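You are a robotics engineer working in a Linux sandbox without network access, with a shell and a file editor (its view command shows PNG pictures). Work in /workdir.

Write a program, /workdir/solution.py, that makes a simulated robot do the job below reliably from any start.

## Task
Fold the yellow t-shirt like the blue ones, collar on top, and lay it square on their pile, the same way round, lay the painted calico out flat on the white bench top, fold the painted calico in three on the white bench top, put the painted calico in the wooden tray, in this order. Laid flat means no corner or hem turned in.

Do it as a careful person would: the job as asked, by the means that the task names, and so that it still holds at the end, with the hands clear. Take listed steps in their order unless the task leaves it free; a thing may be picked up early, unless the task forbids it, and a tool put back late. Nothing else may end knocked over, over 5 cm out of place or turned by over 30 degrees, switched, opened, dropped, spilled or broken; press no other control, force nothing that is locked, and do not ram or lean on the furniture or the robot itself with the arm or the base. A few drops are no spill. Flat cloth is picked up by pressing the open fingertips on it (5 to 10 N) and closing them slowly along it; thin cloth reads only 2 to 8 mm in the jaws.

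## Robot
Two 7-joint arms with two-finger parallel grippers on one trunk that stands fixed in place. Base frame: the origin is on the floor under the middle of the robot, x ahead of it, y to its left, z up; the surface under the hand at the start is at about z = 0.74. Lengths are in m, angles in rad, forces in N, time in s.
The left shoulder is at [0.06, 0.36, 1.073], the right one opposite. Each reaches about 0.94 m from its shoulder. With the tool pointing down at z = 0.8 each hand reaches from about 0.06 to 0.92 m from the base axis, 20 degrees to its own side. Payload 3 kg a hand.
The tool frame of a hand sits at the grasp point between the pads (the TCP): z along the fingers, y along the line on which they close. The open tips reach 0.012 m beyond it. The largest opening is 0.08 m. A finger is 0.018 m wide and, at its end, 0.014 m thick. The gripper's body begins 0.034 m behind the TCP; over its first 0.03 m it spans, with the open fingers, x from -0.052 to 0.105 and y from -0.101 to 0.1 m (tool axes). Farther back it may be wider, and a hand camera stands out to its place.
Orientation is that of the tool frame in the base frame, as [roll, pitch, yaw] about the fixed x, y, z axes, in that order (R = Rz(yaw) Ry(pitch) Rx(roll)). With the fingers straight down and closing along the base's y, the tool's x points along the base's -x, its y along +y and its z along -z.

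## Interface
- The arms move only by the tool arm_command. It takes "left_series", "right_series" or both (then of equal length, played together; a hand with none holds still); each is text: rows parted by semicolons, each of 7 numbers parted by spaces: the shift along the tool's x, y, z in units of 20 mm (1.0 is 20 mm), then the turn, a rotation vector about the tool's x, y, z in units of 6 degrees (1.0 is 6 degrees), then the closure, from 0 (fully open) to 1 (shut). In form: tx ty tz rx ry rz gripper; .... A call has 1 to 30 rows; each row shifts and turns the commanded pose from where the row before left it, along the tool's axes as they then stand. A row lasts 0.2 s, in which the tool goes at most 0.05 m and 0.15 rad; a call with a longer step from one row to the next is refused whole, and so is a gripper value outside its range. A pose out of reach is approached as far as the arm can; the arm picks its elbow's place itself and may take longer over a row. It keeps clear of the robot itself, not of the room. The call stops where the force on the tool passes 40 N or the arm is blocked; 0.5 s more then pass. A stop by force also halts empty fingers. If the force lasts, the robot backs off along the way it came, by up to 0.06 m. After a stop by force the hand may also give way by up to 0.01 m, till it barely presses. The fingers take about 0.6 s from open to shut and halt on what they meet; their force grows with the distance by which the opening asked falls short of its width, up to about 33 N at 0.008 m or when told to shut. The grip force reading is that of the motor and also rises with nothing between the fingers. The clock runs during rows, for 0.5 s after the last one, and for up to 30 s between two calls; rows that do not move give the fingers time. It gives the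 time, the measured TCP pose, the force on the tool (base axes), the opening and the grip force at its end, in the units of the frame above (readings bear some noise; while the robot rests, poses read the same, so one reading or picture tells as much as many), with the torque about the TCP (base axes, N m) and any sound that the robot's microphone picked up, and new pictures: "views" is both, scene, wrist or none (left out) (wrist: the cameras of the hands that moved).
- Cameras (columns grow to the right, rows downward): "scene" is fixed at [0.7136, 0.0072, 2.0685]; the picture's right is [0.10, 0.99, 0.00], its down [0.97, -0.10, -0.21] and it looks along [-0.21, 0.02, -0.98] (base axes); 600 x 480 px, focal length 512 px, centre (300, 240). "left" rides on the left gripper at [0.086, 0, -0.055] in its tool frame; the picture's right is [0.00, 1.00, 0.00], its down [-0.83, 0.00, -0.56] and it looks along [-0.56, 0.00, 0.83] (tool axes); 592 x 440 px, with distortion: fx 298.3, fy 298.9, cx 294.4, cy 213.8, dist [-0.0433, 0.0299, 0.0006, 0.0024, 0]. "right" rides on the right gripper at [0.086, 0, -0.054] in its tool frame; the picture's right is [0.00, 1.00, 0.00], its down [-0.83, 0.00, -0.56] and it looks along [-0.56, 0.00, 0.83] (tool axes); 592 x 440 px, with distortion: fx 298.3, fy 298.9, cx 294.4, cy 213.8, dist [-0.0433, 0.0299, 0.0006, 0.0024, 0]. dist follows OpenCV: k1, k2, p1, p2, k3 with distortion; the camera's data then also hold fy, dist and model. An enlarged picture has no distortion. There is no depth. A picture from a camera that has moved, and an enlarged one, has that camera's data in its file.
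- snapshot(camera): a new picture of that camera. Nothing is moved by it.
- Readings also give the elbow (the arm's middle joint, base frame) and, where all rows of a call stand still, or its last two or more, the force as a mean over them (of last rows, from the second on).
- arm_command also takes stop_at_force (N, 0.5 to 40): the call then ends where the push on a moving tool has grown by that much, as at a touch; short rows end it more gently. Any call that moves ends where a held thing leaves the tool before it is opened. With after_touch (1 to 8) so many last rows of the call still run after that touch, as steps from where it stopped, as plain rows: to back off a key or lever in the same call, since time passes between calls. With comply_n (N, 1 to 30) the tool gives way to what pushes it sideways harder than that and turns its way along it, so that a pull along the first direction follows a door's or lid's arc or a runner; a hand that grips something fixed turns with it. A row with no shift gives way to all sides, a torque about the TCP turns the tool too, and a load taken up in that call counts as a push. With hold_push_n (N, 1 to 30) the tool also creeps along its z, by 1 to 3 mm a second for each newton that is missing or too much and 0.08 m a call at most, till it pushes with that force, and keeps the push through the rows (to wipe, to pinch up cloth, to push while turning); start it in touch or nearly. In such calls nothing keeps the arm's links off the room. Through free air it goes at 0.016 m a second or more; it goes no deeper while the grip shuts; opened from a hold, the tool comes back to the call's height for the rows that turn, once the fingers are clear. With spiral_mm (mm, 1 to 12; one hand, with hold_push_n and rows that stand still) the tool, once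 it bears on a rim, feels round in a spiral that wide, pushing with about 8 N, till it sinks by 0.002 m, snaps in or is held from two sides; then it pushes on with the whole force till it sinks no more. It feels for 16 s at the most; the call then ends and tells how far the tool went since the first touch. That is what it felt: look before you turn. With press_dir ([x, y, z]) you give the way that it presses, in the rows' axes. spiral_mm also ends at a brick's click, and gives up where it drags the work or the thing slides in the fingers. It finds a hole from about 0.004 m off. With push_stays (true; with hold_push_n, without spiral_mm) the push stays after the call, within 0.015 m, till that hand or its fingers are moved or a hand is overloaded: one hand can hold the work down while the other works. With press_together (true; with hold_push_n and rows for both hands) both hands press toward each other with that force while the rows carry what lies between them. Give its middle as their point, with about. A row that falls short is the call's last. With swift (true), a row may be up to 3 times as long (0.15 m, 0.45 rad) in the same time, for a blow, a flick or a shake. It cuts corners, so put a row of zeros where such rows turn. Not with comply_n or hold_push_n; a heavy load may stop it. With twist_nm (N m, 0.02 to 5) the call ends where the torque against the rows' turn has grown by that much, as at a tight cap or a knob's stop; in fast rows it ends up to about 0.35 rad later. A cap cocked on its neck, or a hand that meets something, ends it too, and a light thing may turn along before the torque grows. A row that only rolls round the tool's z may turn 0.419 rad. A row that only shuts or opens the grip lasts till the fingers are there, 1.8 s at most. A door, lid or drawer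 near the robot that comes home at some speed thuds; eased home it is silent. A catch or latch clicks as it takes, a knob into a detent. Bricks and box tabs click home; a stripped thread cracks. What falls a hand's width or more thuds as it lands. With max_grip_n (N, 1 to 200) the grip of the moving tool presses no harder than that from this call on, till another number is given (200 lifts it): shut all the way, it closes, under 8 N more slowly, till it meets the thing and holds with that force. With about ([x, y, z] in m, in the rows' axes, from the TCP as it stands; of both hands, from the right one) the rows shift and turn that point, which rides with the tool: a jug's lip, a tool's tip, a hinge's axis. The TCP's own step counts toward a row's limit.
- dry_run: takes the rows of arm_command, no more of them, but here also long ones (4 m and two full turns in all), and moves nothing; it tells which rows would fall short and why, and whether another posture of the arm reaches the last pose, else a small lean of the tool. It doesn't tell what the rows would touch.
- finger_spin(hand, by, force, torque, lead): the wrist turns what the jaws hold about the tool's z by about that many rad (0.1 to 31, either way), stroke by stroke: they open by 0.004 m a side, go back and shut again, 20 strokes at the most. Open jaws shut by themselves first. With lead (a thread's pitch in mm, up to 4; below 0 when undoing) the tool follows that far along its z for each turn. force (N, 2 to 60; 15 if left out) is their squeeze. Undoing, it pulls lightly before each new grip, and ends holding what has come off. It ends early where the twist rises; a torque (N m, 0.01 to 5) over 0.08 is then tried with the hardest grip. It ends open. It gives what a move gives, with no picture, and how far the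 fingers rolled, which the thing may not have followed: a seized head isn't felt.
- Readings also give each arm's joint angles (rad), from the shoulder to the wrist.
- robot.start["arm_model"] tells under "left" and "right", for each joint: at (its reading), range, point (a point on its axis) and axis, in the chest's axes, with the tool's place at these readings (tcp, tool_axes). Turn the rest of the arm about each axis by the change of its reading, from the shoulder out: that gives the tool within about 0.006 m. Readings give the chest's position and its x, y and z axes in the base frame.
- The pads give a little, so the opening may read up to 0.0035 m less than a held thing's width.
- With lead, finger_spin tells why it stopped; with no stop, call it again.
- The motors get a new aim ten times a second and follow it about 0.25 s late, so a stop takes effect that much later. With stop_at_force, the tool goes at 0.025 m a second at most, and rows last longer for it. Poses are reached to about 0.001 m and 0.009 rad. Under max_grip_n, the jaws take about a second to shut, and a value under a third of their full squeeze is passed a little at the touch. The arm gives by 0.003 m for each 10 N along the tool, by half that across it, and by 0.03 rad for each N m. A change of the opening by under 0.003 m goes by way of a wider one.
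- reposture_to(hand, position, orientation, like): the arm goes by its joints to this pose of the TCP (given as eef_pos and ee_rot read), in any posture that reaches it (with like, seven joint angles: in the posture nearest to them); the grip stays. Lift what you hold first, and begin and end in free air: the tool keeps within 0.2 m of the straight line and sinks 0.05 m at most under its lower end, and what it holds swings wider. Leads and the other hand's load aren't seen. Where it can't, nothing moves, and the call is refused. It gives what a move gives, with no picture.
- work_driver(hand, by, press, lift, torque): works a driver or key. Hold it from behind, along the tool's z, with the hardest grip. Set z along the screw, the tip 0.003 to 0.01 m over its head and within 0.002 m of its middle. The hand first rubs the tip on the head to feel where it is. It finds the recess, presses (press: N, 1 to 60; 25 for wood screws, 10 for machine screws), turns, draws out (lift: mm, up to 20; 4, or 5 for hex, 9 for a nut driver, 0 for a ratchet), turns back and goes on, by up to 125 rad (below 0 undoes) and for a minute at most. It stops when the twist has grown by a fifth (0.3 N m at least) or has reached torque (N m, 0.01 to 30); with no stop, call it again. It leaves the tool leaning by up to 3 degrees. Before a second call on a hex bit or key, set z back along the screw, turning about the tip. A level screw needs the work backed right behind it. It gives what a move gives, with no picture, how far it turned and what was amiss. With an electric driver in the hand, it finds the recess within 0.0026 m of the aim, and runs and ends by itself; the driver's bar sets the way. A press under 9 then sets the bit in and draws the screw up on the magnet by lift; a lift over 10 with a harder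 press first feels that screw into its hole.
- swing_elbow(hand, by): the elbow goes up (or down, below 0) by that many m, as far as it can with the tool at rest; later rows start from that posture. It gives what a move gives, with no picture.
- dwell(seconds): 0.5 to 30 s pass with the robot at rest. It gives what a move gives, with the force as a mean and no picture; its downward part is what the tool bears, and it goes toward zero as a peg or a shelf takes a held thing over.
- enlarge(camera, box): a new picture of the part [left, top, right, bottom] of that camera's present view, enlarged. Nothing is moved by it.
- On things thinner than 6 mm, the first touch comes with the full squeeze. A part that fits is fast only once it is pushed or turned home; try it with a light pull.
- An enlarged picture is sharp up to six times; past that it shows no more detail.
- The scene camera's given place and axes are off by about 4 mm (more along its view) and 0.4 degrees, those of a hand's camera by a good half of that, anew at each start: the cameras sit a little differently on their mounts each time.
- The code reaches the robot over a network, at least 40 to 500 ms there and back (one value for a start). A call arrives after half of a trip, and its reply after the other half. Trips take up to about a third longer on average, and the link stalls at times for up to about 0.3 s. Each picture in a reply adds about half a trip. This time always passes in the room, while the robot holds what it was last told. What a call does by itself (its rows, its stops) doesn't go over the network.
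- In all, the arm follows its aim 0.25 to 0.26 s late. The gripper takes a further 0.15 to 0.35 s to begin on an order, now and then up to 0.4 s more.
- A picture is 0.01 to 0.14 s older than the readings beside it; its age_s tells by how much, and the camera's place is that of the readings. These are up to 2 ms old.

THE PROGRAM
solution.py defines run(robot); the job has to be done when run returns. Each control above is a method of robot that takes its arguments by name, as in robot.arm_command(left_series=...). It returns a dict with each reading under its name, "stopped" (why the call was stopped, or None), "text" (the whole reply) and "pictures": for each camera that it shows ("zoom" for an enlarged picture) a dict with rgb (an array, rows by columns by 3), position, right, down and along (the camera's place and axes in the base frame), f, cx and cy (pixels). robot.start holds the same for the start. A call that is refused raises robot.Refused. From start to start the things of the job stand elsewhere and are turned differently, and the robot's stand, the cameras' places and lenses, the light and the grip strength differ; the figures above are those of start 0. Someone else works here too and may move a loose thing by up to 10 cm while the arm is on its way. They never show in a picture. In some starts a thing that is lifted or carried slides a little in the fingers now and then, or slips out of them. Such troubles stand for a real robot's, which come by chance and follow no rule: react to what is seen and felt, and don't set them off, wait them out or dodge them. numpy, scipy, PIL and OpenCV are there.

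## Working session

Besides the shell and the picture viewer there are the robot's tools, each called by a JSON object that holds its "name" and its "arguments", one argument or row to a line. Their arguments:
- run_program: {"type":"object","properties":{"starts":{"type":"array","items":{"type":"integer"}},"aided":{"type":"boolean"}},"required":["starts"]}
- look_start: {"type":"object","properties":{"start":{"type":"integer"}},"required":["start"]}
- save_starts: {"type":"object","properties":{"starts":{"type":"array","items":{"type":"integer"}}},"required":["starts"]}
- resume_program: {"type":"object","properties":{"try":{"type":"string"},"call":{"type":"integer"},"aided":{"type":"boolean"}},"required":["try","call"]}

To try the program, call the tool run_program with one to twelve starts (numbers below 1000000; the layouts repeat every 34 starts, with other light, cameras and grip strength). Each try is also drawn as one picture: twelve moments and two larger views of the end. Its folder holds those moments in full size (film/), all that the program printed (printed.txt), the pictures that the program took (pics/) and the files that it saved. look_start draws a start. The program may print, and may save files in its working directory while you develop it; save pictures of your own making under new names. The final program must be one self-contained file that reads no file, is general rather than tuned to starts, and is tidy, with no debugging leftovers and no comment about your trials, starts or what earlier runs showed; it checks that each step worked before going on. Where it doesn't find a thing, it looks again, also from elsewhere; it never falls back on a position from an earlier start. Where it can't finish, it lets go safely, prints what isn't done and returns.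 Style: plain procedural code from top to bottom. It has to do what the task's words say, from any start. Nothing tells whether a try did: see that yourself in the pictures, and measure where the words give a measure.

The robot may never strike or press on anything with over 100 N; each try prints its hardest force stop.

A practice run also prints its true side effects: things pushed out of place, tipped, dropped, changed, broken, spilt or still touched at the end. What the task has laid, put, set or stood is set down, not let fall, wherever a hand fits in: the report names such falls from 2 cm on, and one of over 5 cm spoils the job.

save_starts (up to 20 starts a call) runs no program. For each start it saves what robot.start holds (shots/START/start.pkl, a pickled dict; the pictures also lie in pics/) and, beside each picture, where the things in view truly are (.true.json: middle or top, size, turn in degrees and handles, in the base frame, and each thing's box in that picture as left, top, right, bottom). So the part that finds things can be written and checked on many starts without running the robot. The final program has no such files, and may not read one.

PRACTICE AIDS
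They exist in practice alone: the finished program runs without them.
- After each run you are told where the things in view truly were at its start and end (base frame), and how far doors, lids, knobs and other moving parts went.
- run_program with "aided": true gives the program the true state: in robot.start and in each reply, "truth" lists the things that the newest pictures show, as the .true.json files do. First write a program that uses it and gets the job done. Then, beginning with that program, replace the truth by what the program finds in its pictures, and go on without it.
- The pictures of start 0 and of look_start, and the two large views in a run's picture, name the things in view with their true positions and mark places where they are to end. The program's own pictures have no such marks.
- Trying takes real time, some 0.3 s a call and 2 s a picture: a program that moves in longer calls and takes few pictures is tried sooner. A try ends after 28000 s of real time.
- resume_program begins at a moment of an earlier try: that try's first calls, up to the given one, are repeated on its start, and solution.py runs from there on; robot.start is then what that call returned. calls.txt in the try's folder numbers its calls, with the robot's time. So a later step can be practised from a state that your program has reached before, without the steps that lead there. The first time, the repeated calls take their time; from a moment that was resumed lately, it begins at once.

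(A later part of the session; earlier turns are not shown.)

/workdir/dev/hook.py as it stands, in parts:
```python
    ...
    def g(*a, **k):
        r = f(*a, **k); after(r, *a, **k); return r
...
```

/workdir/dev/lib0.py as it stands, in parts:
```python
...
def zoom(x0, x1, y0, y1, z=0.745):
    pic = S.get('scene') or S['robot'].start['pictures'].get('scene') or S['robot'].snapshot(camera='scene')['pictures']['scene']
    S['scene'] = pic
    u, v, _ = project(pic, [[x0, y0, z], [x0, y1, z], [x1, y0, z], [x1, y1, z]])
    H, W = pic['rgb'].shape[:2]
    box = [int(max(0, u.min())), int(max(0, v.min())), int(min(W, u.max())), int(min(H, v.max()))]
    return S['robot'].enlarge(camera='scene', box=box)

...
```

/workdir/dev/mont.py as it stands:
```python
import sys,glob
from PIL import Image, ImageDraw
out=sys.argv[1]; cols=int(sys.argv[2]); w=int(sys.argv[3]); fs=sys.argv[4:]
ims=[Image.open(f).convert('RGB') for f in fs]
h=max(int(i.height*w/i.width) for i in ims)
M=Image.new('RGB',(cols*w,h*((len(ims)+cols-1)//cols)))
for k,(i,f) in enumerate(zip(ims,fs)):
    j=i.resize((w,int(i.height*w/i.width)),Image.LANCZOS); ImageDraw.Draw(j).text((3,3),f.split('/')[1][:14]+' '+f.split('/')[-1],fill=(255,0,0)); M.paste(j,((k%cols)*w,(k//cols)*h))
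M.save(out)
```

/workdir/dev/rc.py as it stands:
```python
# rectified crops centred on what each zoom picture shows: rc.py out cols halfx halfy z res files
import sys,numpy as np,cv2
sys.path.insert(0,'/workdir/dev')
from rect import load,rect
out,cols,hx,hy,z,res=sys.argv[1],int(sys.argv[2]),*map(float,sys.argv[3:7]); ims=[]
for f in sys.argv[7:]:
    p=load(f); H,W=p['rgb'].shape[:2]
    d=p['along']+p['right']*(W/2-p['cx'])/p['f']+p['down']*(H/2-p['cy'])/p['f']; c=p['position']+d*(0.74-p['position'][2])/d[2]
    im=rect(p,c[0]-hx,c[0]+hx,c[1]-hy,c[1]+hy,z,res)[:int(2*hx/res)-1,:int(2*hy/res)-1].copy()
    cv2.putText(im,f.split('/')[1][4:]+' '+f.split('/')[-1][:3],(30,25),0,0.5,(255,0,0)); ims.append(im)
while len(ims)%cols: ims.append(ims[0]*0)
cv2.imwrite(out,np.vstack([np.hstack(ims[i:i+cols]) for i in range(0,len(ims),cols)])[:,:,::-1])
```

```bash
cd /workdir; cat > dev/sum.sh <<'EOF'
#!/bin/bash
# sum.sh run starts : compact summary of hook logs
r=$1; shift
for s in "$@"; do f=runs/${r}_start$s/log.txt; echo "== $s $(grep variant $f | cut -c9- | tr -d "'{}:")"; grep -E '^!' $f | cut -c1-170
echo "  " $(grep -E '^pinch|^carry' $f | sed -E 's/\([-0-9.]+,[-0-9.]+,0.([0-9]+) g([0-9.]+)\/[0-9]+\)/\2/g; s/pinch t[0-9]+/|/; s/carry t[0-9]+/>/')
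echo "  " $(grep -E 'look (pile|laid)' $f | cut -d' ' -f2-6)
echo "  " $(grep -E 'look (calico|stowed)' $f | tail -n +2 | cut -d' ' -f5-7 | sed -E 's/0\././g; s/$/ |/'); done
EOF
cat > dev/pick.py <<'EOF'
# pick.py out run regex nth halfx halfy z res cols starts : rectified crops of the zoom that belongs to the nth matching look line
import sys,glob,subprocess,re
out,run,rx,nth,hx,hy,z,res,cols=sys.argv[1:10]; fs=[]
for s in sys.argv[10:]:
    d=f'runs/{run}_start{s}'; zs=sorted(glob.glob(d+'/pics/*zoom.png'))[1:]; ls=[l for l in open(d+'/log.txt') if l.startswith('look')]
    assert len(zs)==len(ls),(s,len(zs),len(ls))
    fs.append([z_ for z_,l in zip(zs,ls) if re.search(rx,l)][int(nth)])
subprocess.run(['python3','dev/rc.py',out,cols,hx,hy,z,res]+fs)
EOF
bash dev/sum.sh 017 0 1 2 25 7 16 28 18 20 13 6 26; python3 dev/pick.py /tmp/a.png 017 laid 0 0.17 0.14 0.79 0.0008 4 0 1 2 25 7 16 28 18 20 13 6 26
```

```text
== 0 bite 0.038, margin 0.01, rows 2
   | l2.6 r2.6 > l2.6 r2.6 | l3.1 r2.4 > l2.9 r2.4 | l3.8 r3.1 > l3.5 r3.1 | l7.2 r8.6 > l7.3 r8.0 | l2.3 r2.2 > l2.3 r2.2 | l2.3 r2.5 > l2.3 r2.5 | l10.3 > l6.4
   pile (0.353,-0.369) a-3.0 L0.210/0.211 W0.178/0.180 laid_packet (0.359,-0.373) a-9.1 L0.193/0.209 W0.182/0.194
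   L.421/.436 W.268/.282 A.1147 | L.419/.434 W.267/.282 A.1135 | L.418/.433 W.268/.281 A.1136 | L.274/.282 W.271/.276 A.0743 | L.141/.148 W.276/.278 A.0392 | L.263/.269 W.135/.141 A.0348 |
== 1 bite 0.038, margin 0.01, rows 2, tilt 5
!REACH right (row 5: the arm would meet the robot's body; short by 0.008 m and 0.0 rad)
!SEND None t193 l(0.367,-0.195,0.8120 g35.2/0) r(0.376,-0.330,0.8082 g35.3/0)
!REACH right (row 1: the arm would meet the robot's body; short by 0.012 m and 0.0 rad)
!SEND None t194 l(0.367,-0.195,0.8195 g35.2/0) r(0.376,-0.330,0.8082 g35.3/0)
!REACH right (row 1: the arm would meet the robot's body; short by 0.012 m and 0.0 rad)
!SEND None t194 l(0.367,-0.195,0.8196 g35.2/0) r(0.376,-0.330,0.8083 g35.3/0)
!REACH right (row 1: the arm would meet the robot's body; short by 0.012 m and 0.0 rad)
!SEND None t201 r(0.376,-0.330,0.8083 g35.3/0)
   | l2.8 r3.3 > l2.8 r3.3 | l3.0 r2.3 > l3.0 r2.3 | l3.4 r3.3 > l3.4 r3.3 | l8.9 r7.6 > l8.2 r7.6 | l2.3 r2.6 > l2.4 r2.6 | l2.2 r4.3 > l2.2 r2.5 | l7.4 > l6.2
   pile (0.450,-0.262) a2.1 L0.209/0.211 W0.176/0.179 laid_packet (0.452,-0.267) a0.6 L0.214/0.221 W0.184/0.189
   L.269/.282 W.220/.264 A.0606 | L.392/.409 W.255/.273 A.0966 | L.392/.416 W.258/.277 A.0993 | L.412/.430 W.256/.275 A.1071 | L.416/.430 W.256/.278 A.1080 | L.412/.427 W.259/.280 A.1076 | L.271/.281 W.270/.277 A.0730 | L.144/.149 W.276/.278 A.0397 | L.257/.270 W.139/.147 A.0357 |
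== 2 bite 0.05, margin 0.012, rows 3, tilt 3
   | l2.9 r7.3 > l2.5 r4.1 | l2.4 r3.1 > l2.4 r3.0 | l3.3 r3.3 > l3.3 r3.3 | l9.3 r8.8 > l9.0 r8.5 | l2.8 r2.6 > l2.8 r2.6 | l6.4 r6.6 > l2.5 r2.7 | l11.5 > l6.8
   pile (0.393,-0.366) a0.1 L0.210/0.212 W0.178/0.179 laid_packet (0.372,-0.370) a0.7 L0.206/0.210 W0.179/0.182
   L.270/.280 W.219/.265 A.0606 | L.392/.415 W.256/.278 A.0979 | L.390/.416 W.260/.281 A.0993 | L.414/.429 W.262/.275 A.1096 | L.417/.429 W.261/.278 A.1101 | L.414/.423 W.263/.280 A.1100 | L.273/.282 W.270/.278 A.0742 | L.140/.145 W.277/.280 A.0392 | L.264/.267 W.142/.159 A.0378 |
== 25 bite 0.03, margin 0.015, rows 2, tilt 8
   | l2.3 r3.6 > l2.8 r3.5 | l3.3 r4.3 > l3.2 r4.3 | l3.6 r3.2 > l3.5 r3.3 | l8.4 r7.1 > l7.8 r6.8 | l2.6 r2.2 > l2.6 r2.2 | l2.5 r2.5 > l2.5 r2.3 | l10.4 > l6.1
   pile (0.442,-0.333) a-1.0 L0.206/0.208 W0.179/0.181 laid_packet (0.448,-0.335) a1.5 L0.191/0.205 W0.185/0.199
   L.267/.278 W.217/.257 A.0587 | L.391/.413 W.255/.274 A.0970 | L.386/.414 W.260/.280 A.0988 | L.412/.430 W.258/.272 A.1076 | L.415/.429 W.259/.274 A.1083 | L.412/.427 W.261/.277 A.1083 | L.272/.285 W.266/.273 A.0728 | L.145/.151 W.272/.274 A.0395 | L.258/.265 W.139/.151 A.0363 |
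== 7 bite 0.038, margin 0.01, rows 2
   | l3.2 r2.9 > l3.1 r2.8 | l2.9 r2.4 > l2.8 r2.4 | l3.7 r3.7 > l3.8 r3.7 | l7.5 r8.3 > l7.5 r7.9 | l2.7 r2.5 > l2.7 r2.5 | l2.4 r2.3 > l2.4 r2.8 | l8.4 > l5.0
   pile (0.451,-0.166) a-1.6 L0.208/0.209 W0.179/0.181 laid_packet (0.458,-0.167) a-3.6 L0.198/0.218 W0.192/0.200
   L.376/.415 W.278/.396 A.1033 | L.419/.429 W.264/.279 A.1108 | L.416/.429 W.266/.279 A.1123 | L.274/.280 W.273/.279 A.0741 | L.275/.281 W.271/.280 A.0744 | L.142/.146 W.279/.282 A.0395 | L.255/.271 W.135/.144 A.0323 |
== 16 bite 0.038, margin 0.01, rows 2, tilt 5
!REACH right (row 3: the arm would meet the other arm; short by 0.018 m and 0.0 rad)
!SEND None t279 l(0.664,0.253,0.8824 g30.6/0) r(0.340,0.263,0.8658 g30.3/0)
!SEND stopped in row 10 (left hand): the force on the tool passed its limit at 40 N (the reading t334 l(0.376,0.211,0.7544 g36.5/0)
   | l3.1 r2.4 > l2.6 r2.4 | l2.4 r3.9 > l2.4 r3.9 | l3.5 r3.4 > l3.4 r3.4 | l8.6 r7.2 > l8.3 r6.8 | l2.7 r2.2 > l2.7 r2.2 | l2.3 r2.4 > l2.3 r2.4 | l8.0 > l5.0
   pile (0.451,-0.187) a1.6 L0.208/0.210 W0.175/0.176 laid_packet (0.456,-0.187) a1.3 L0.214/0.216 W0.191/0.196
   L.418/.430 W.265/.281 A.1123 | L.416/.429 W.266/.280 A.1121 | L.416/.430 W.265/.279 A.1120 | L.274/.287 W.266/.275 A.0738 | L.139/.145 W.275/.278 A.0383 | L.265/.273 W.138/.143 A.0362 |
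== 28 bite 0.05, margin 0.012, rows 3, tilt 3
!REACH right (row 5: the arm would meet the robot's body; short by 0.007 m and 0.0 rad)
!SEND None t198 l(0.369,-0.164,0.8129 g35.0/0) r(0.371,-0.300,0.8087 g35.3/0)
!REACH right (row 1: the arm would meet the robot's body; short by 0.012 m and 0.0 rad)
!SEND None t199 l(0.369,-0.164,0.8197 g35.0/0) r(0.371,-0.300,0.8087 g35.3/0)
!REACH right (row 1: the arm would meet the robot's body; short by 0.012 m and 0.0 rad)
!SEND None t200 l(0.369,-0.164,0.8195 g35.0/0) r(0.371,-0.300,0.8087 g35.3/0)
!REACH right (row 1: the arm would meet the robot's body; short by 0.011 m and 0.0 rad)
!SEND None t206 r(0.371,-0.300,0.8089 g35.3/0)
   | l3.6 r3.4 > l3.5 r3.4 | l3.6 r3.6 > l2.5 r3.6 | l3.3 r4.4 > l3.3 r4.3 | l9.7 r8.5 > l9.3 r8.3 | l2.2 r2.3 > l2.2 r2.8 | l2.4 r2.5 > l2.4 r2.5 | l8.8 > l6.9
   pile (0.450,-0.237) a-1.7 L0.218/0.222 W0.177/0.179 laid_packet (0.435,-0.241) a0.9 L0.208/0.211 W0.187/0.189
   L.418/.434 W.267/.282 A.1134 | L.419/.432 W.267/.281 A.1131 | L.416/.430 W.266/.281 A.1123 | L.275/.283 W.269/.277 A.0744 | L.141/.147 W.274/.276 A.0388 | L.254/.266 W.148/.155 A.0360 |
== 18 bite 0.03, margin 0.015, rows 2, tilt 8
   | l4.0 r3.6 > l3.5 r3.6 | l3.0 r3.9 > l2.8 r3.8 | l3.9 r3.9 > l3.8 r3.8 | l7.9 r7.7 > l7.0 r7.2 | l2.4 r3.4 > l2.4 r2.7 | l2.6 r5.8 > l2.6 r2.9 | l9.5 > l8.0
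   pile (0.356,-0.262) a1.2 L0.207/0.209 W0.177/0.179 laid_packet (0.361,-0.269) a7.7 L0.187/0.206 W0.183/0.200
   L.416/.431 W.267/.280 A.1119 | L.419/.434 W.268/.282 A.1137 | L.417/.432 W.268/.282 A.1138 | L.278/.288 W.272/.277 A.0757 | L.139/.145 W.276/.278 A.0387 | L.257/.266 W.136/.144 A.0343 |
== 20 bite 0.038, margin 0.01, rows 2
!REACH left  (row 3: the arm would meet the other arm; short by 0.011 m and 0.0 rad)
!SEND None t282 l(0.646,0.191,0.8715 g30.4/0) r(0.323,0.213,0.8802 g30.3/0)
!REACH left  (row 9: the arm would meet the robot's body; short by 0.035 m and 0.0 rad)
!SEND None t358 l(0.292,0.523,0.7918 g30.5/0)
!REACH left  (row 1: the arm would meet the robot's body; short by 0.028 m and 0.0 rad)
!SEND None t358 l(0.292,0.523,0.7919 g30.5/0)
!REACH left  (row 1: the arm would meet the robot's body; short by 0.028 m and 0.0 rad)
!SEND None t359 l(0.292,0.523,0.7919 g30.5/0)
   | l2.3 r2.9 > l2.4 r2.8 | l2.5 r2.8 > l2.5 r2.8 | l3.3 r3.9 > l3.1 r3.8 | l8.5 r8.3 > l8.6 r8.0 | l2.6 r2.5 > l2.6 r2.5 | l2.1 r2.4 > l2.1 r2.5 | l9.4 > l5.4
   pile (0.352,-0.249) a4.4 L0.208/0.209 W0.178/0.180 laid_packet (0.343,-0.246) a6.7 L0.216/0.219 W0.186/0.188
   L.418/.435 W.267/.281 A.1133 | L.417/.432 W.266/.280 A.1126 | L.415/.430 W.266/.281 A.1125 | L.275/.285 W.268/.273 A.0740 | L.141/.153 W.272/.274 A.0388 | L.263/.267 W.137/.144 A.0354 |
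== 13 bite 0.038, margin 0.01, rows 2, tilt 5
   | l5.1 r5.0 > l4.6 r4.8 | l2.7 r3.7 > l2.7 r3.7 | l3.0 r8.2 > l3.0 r7.7 | l8.9 r8.0 > l8.1 r7.4 | l2.7 r2.7 > l2.7 r2.7 | l2.7 r2.6 > l2.7 r2.6 | l7.4 > l6.1
   pile (0.349,-0.357) a-0.6 L0.207/0.209 W0.179/0.181 laid_packet (0.353,-0.362) a-3.0 L0.198/0.217 W0.180/0.191
   L.349/.413 W.280/.366 A.0972 | L.419/.434 W.268/.282 A.1136 | L.418/.431 W.268/.283 A.1134 | L.276/.282 W.269/.274 A.0741 | L.142/.146 W.274/.277 A.0389 | L.258/.264 W.135/.144 A.0347 |
== 6 bite 0.05, margin 0.012, rows 3, tilt 3
   | l2.6 r3.1 > l2.6 r3.1 | l2.5 r2.5 > l2.5 r2.5 | l4.8 r3.5 > l4.8 r3.5 | l10.4 r8.7 > l10.1 r8.3 | l2.7 r2.5 > l2.7 r2.5 | l2.6 r7.0 > l2.6 r2.1 | l7.8 > l6.2
   pile (0.353,-0.275) a-2.4 L0.209/0.211 W0.177/0.179 laid_packet (0.333,-0.276) a-0.4 L0.203/0.206 W0.189/0.196
   L.417/.432 W.267/.280 A.1126 | L.416/.431 W.266/.280 A.1123 | L.415/.430 W.266/.280 A.1121 | L.275/.281 W.266/.274 A.0733 | L.139/.145 W.271/.274 A.0379 | L.259/.269 W.135/.148 A.0348 |
== 26 bite 0.03, margin 0.015, rows 2, tilt 8
   | l2.5 r4.5 > l2.5 r4.5 | l2.9 r3.4 > l2.9 r3.4 | l3.1 r4.4 > l3.1 r4.4 | l7.7 r8.1 > l7.6 r7.5 | l2.6 r2.6 > l2.6 r2.6 | l2.3 r2.6 > l2.3 r2.6 | l7.0 > l5.3
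   pile (0.402,-0.312) a0.5 L0.213/0.215 W0.179/0.181 laid_packet (0.420,-0.318) a6.5 L0.193/0.214 W0.190/0.201
   L.418/.434 W.268/.282 A.1099 | L.419/.434 W.268/.282 A.1137 | L.418/.434 W.268/.283 A.1140 | L.277/.286 W.271/.278 A.0752 | L.141/.147 W.276/.277 A.0389 | L.262/.267 W.138/.151 A.0363 |
```

View /tmp/a.png

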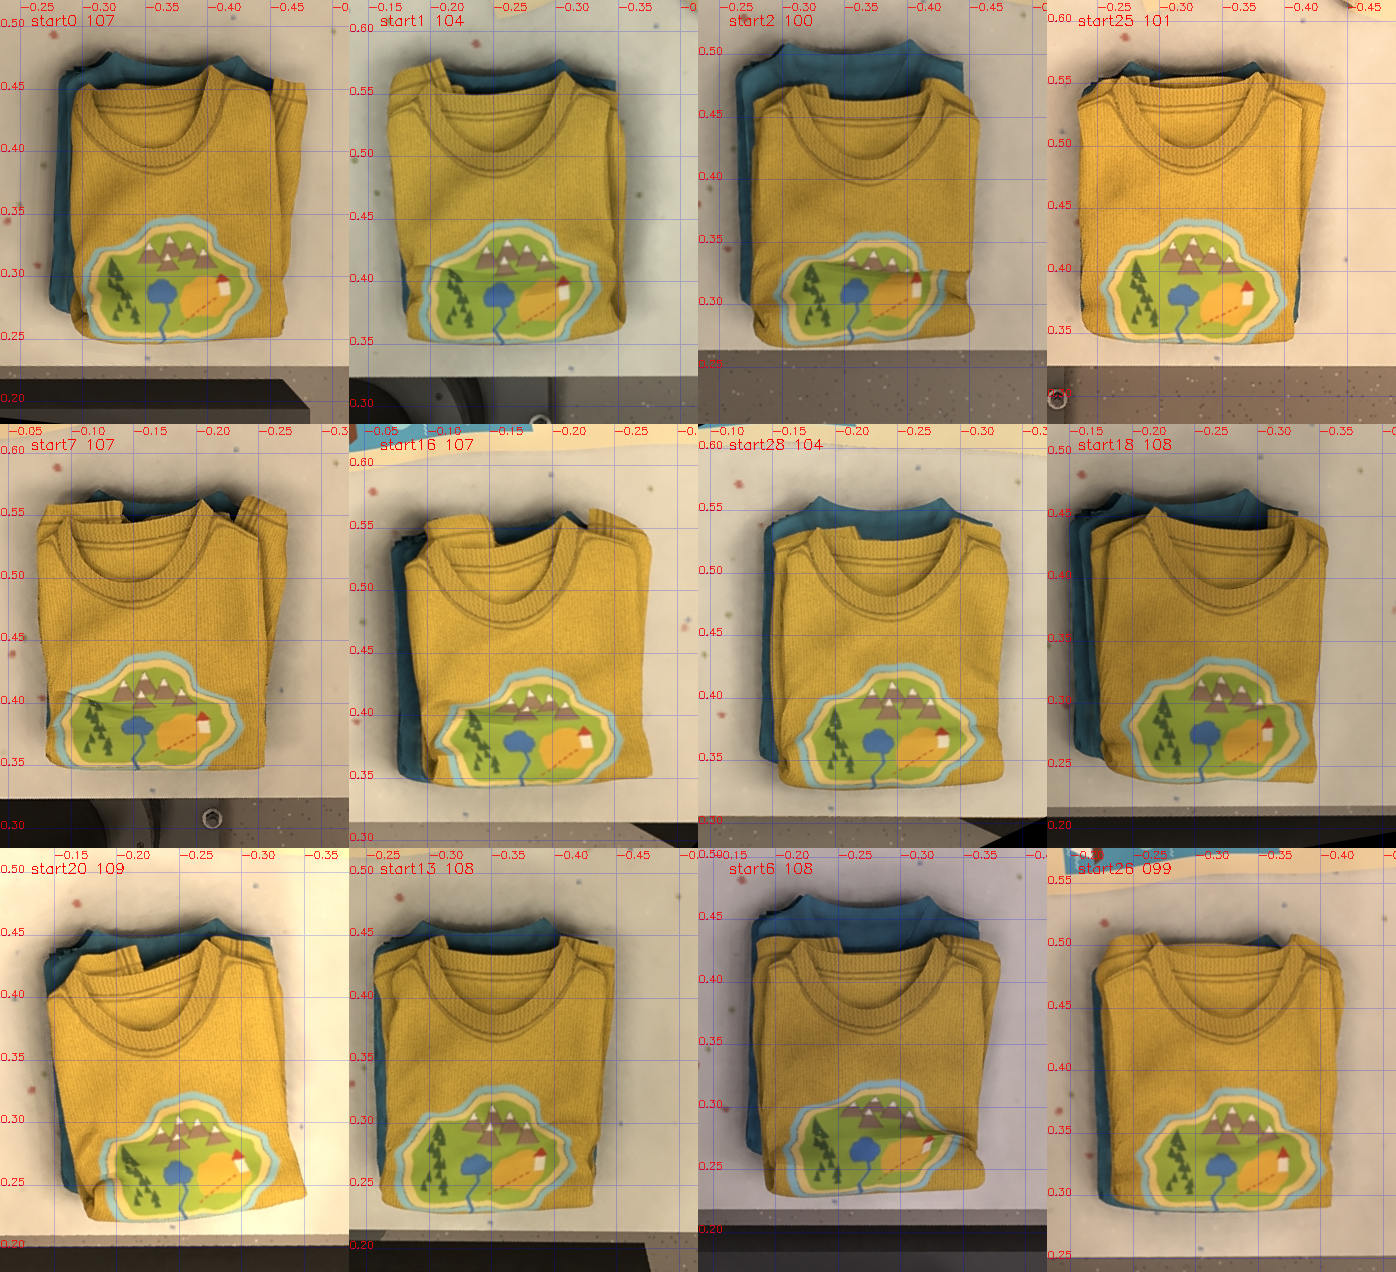

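```bash
cd /workdir; S="0 1 2 25 7 16 28 18 20 13 6 26"; python3 dev/pick.py /tmp/a.png 017 'look calico.*L0\.4' -1 0.17 0.25 0.742 0.001 4 $S;  python3 dev/pick.py /tmp/b.png 017 'look calico' -1 0.17 0.11 0.745 0.0008 6 $S; python3 dev/pick.py /tmp/c.png 017 'stowed' -1 0.2 0.14 0.75 0.0009 6 $S
```

```text
(no output)
```

View /tmp/a.png

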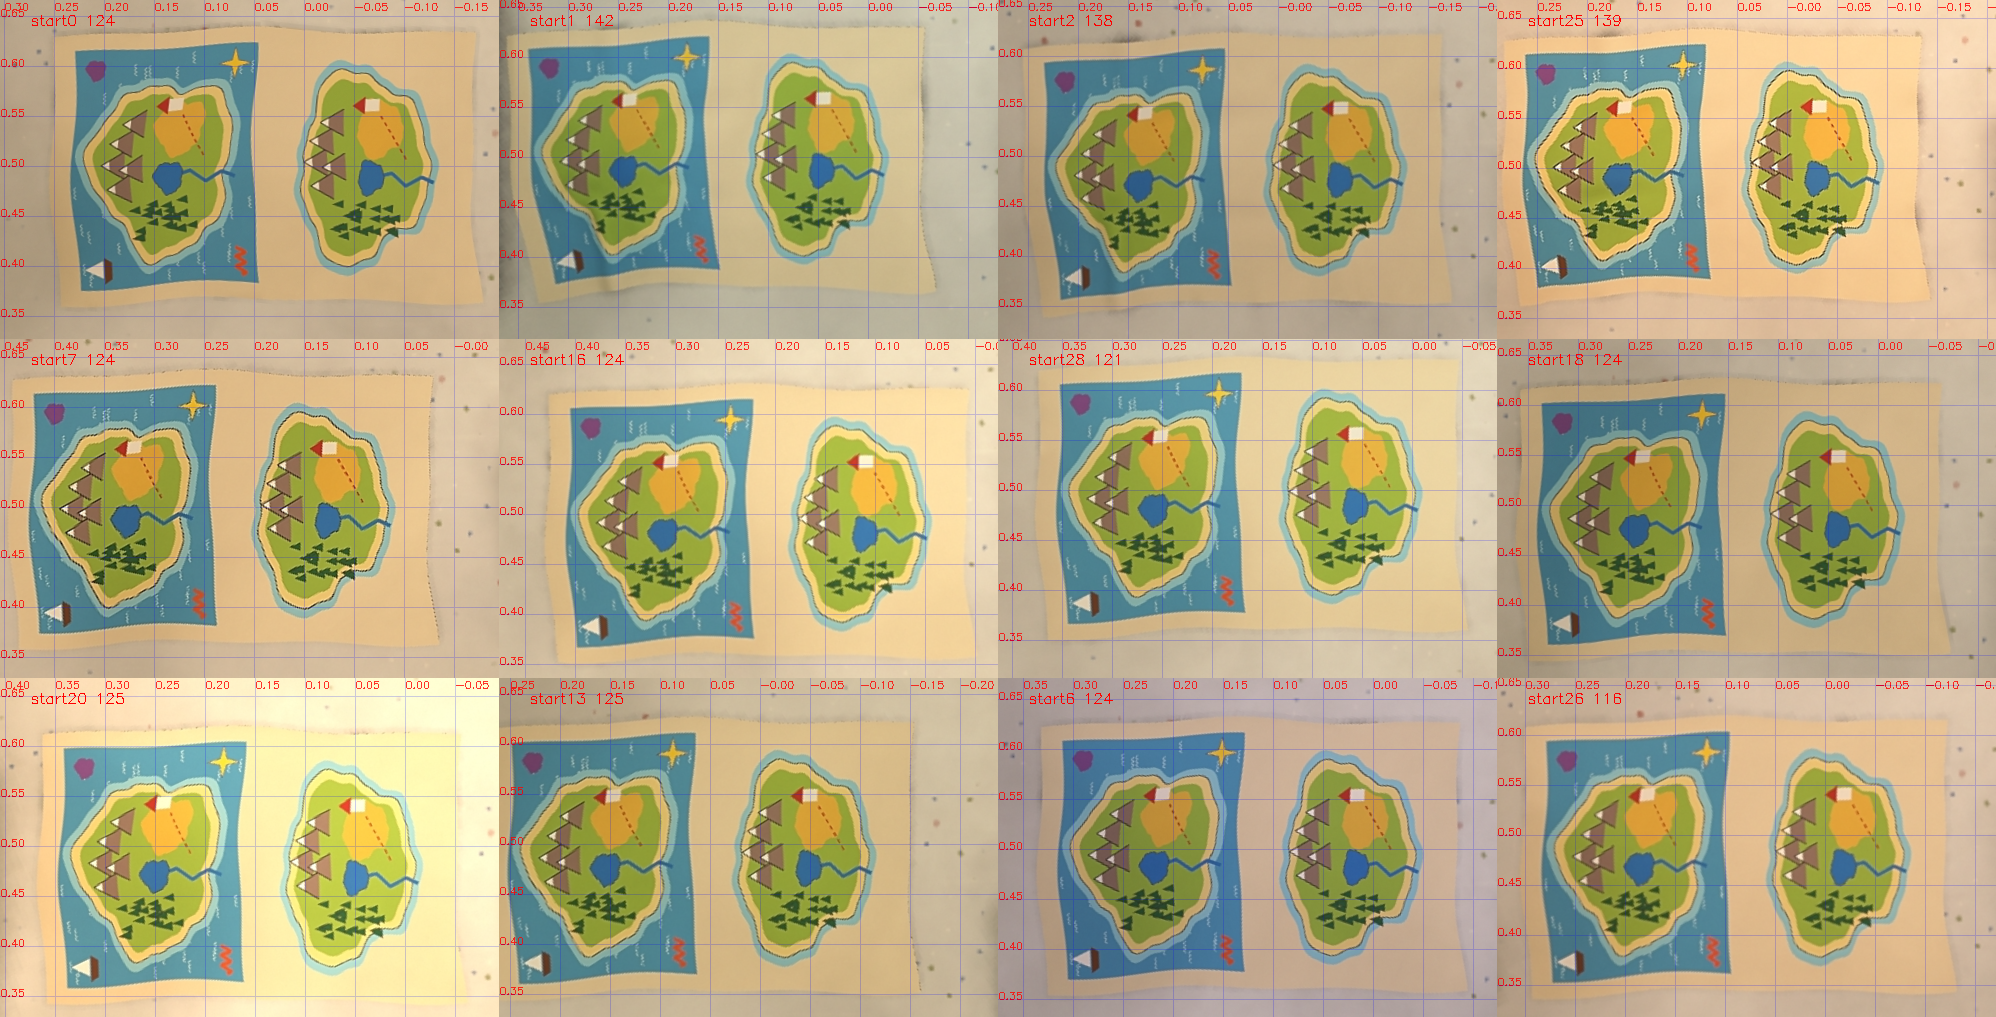

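View /tmp/b.png

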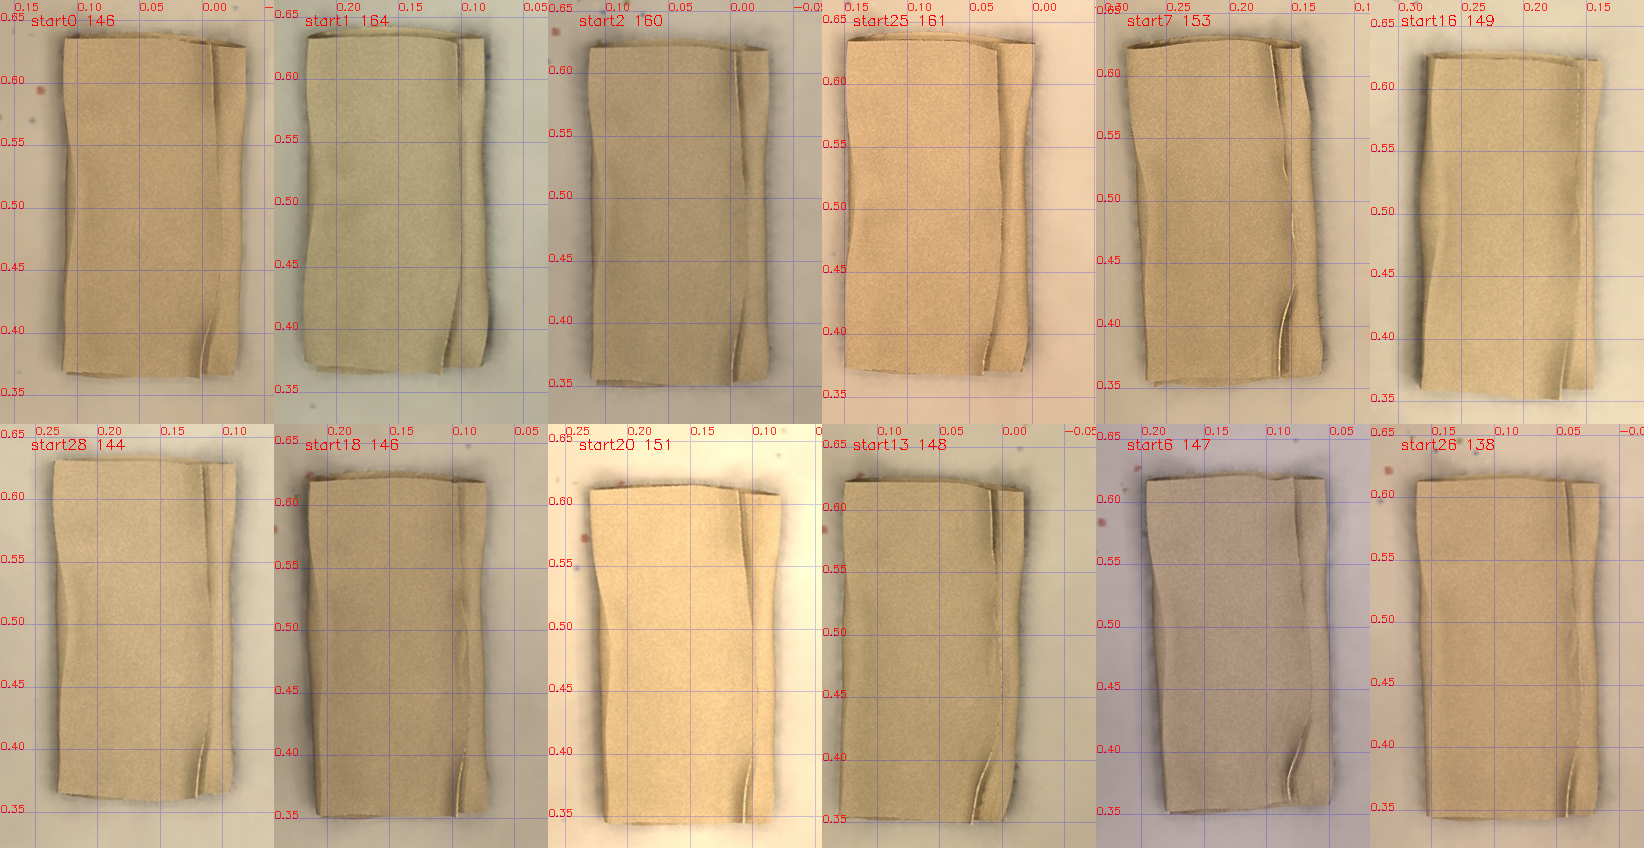

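View /tmp/c.png

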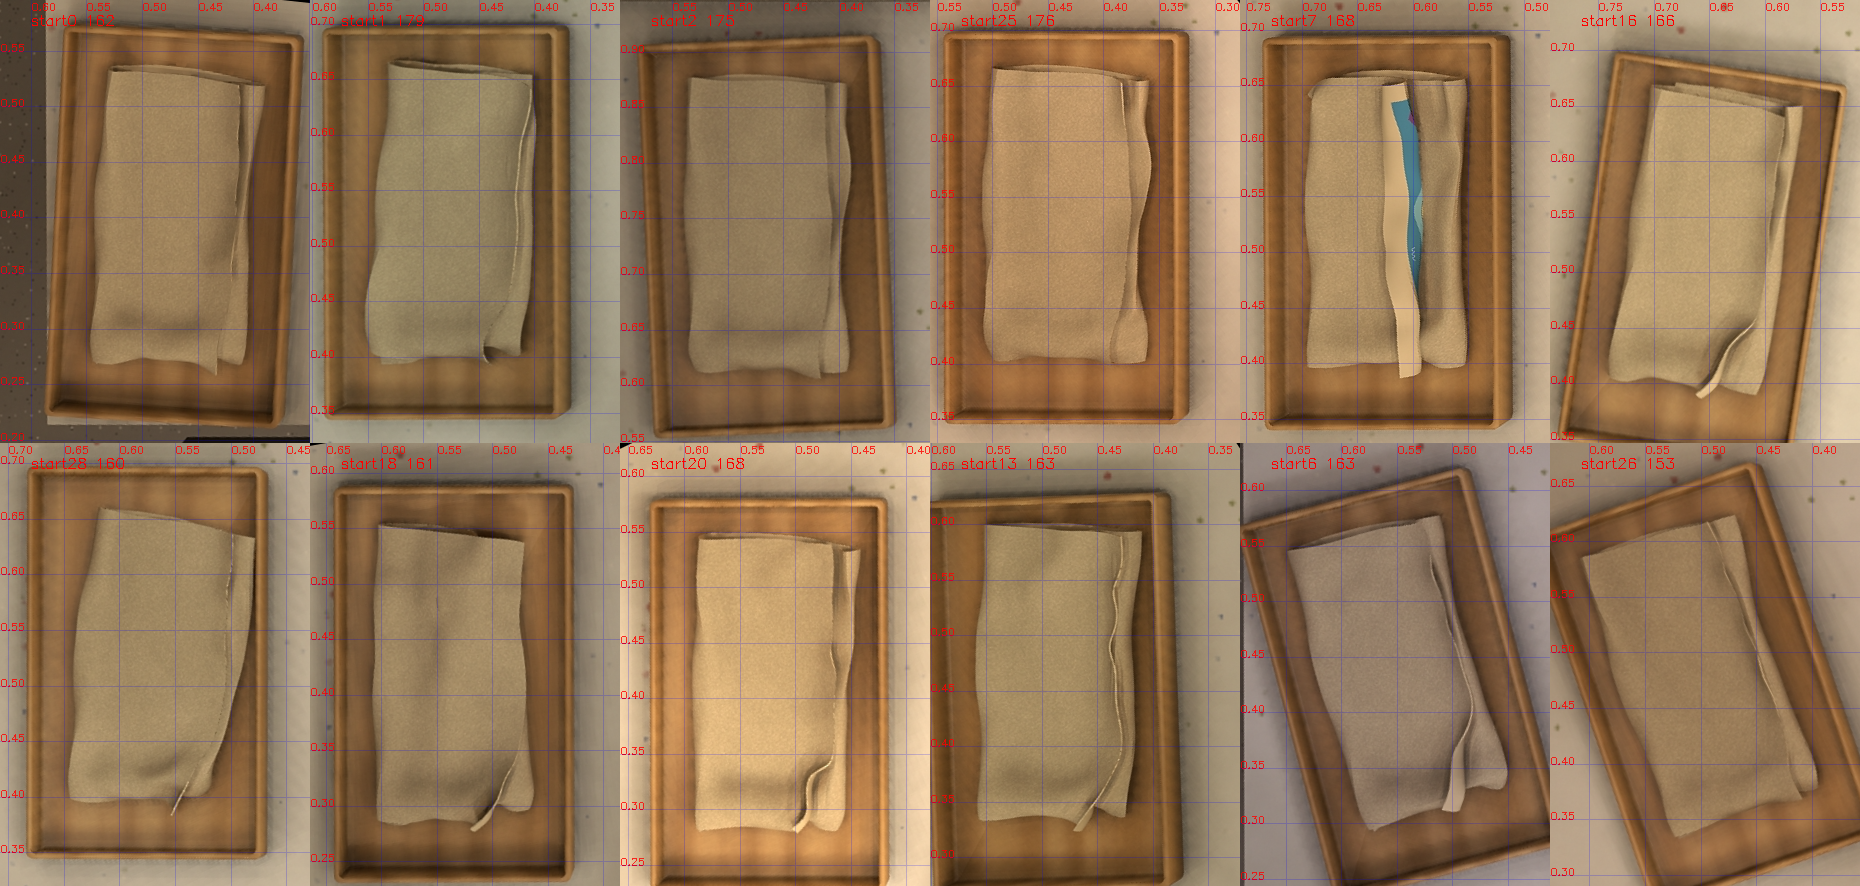

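```bash
cd /workdir; S="0 1 7 16 18 20"; python3 dev/pick.py /tmp/a1.png 017 'look calico.*L0\.27' -1 0.16 0.16 0.745 0.001 6 $S; fs=""; for s in 0 11 18 20 22 27; do fs="$fs $(ls runs/015_start$s/pics/*zoom.png | sed -n 6p)"; done;  for s in 0 11 18 20 22 27; do fs="$fs $(ls runs/015_start$s/pics/*zoom.png | sed -n 7p)"; done; python3 dev/rect.py /tmp/a2.png 6 0.33,0.68,-0.06,0.26,0.745,0.001 $fs; python3 -c "
import cv2,numpy as np
a=cv2.imread('/tmp/a1.png');b=cv2.imread('/tmp/a2.png');w=min(a.shape[1],b.shape[1]);cv2.imwrite('/tmp/a.png',np.vstack([a[:,:w],b[:,:w]]))"; python3 dev/mont.py /tmp/b.png 3 600 $(for s in 7 16 18 20 6 0; do ls runs/017_start$s/pics/*left.png | tail -1; done)
```

```text
(no output)
```

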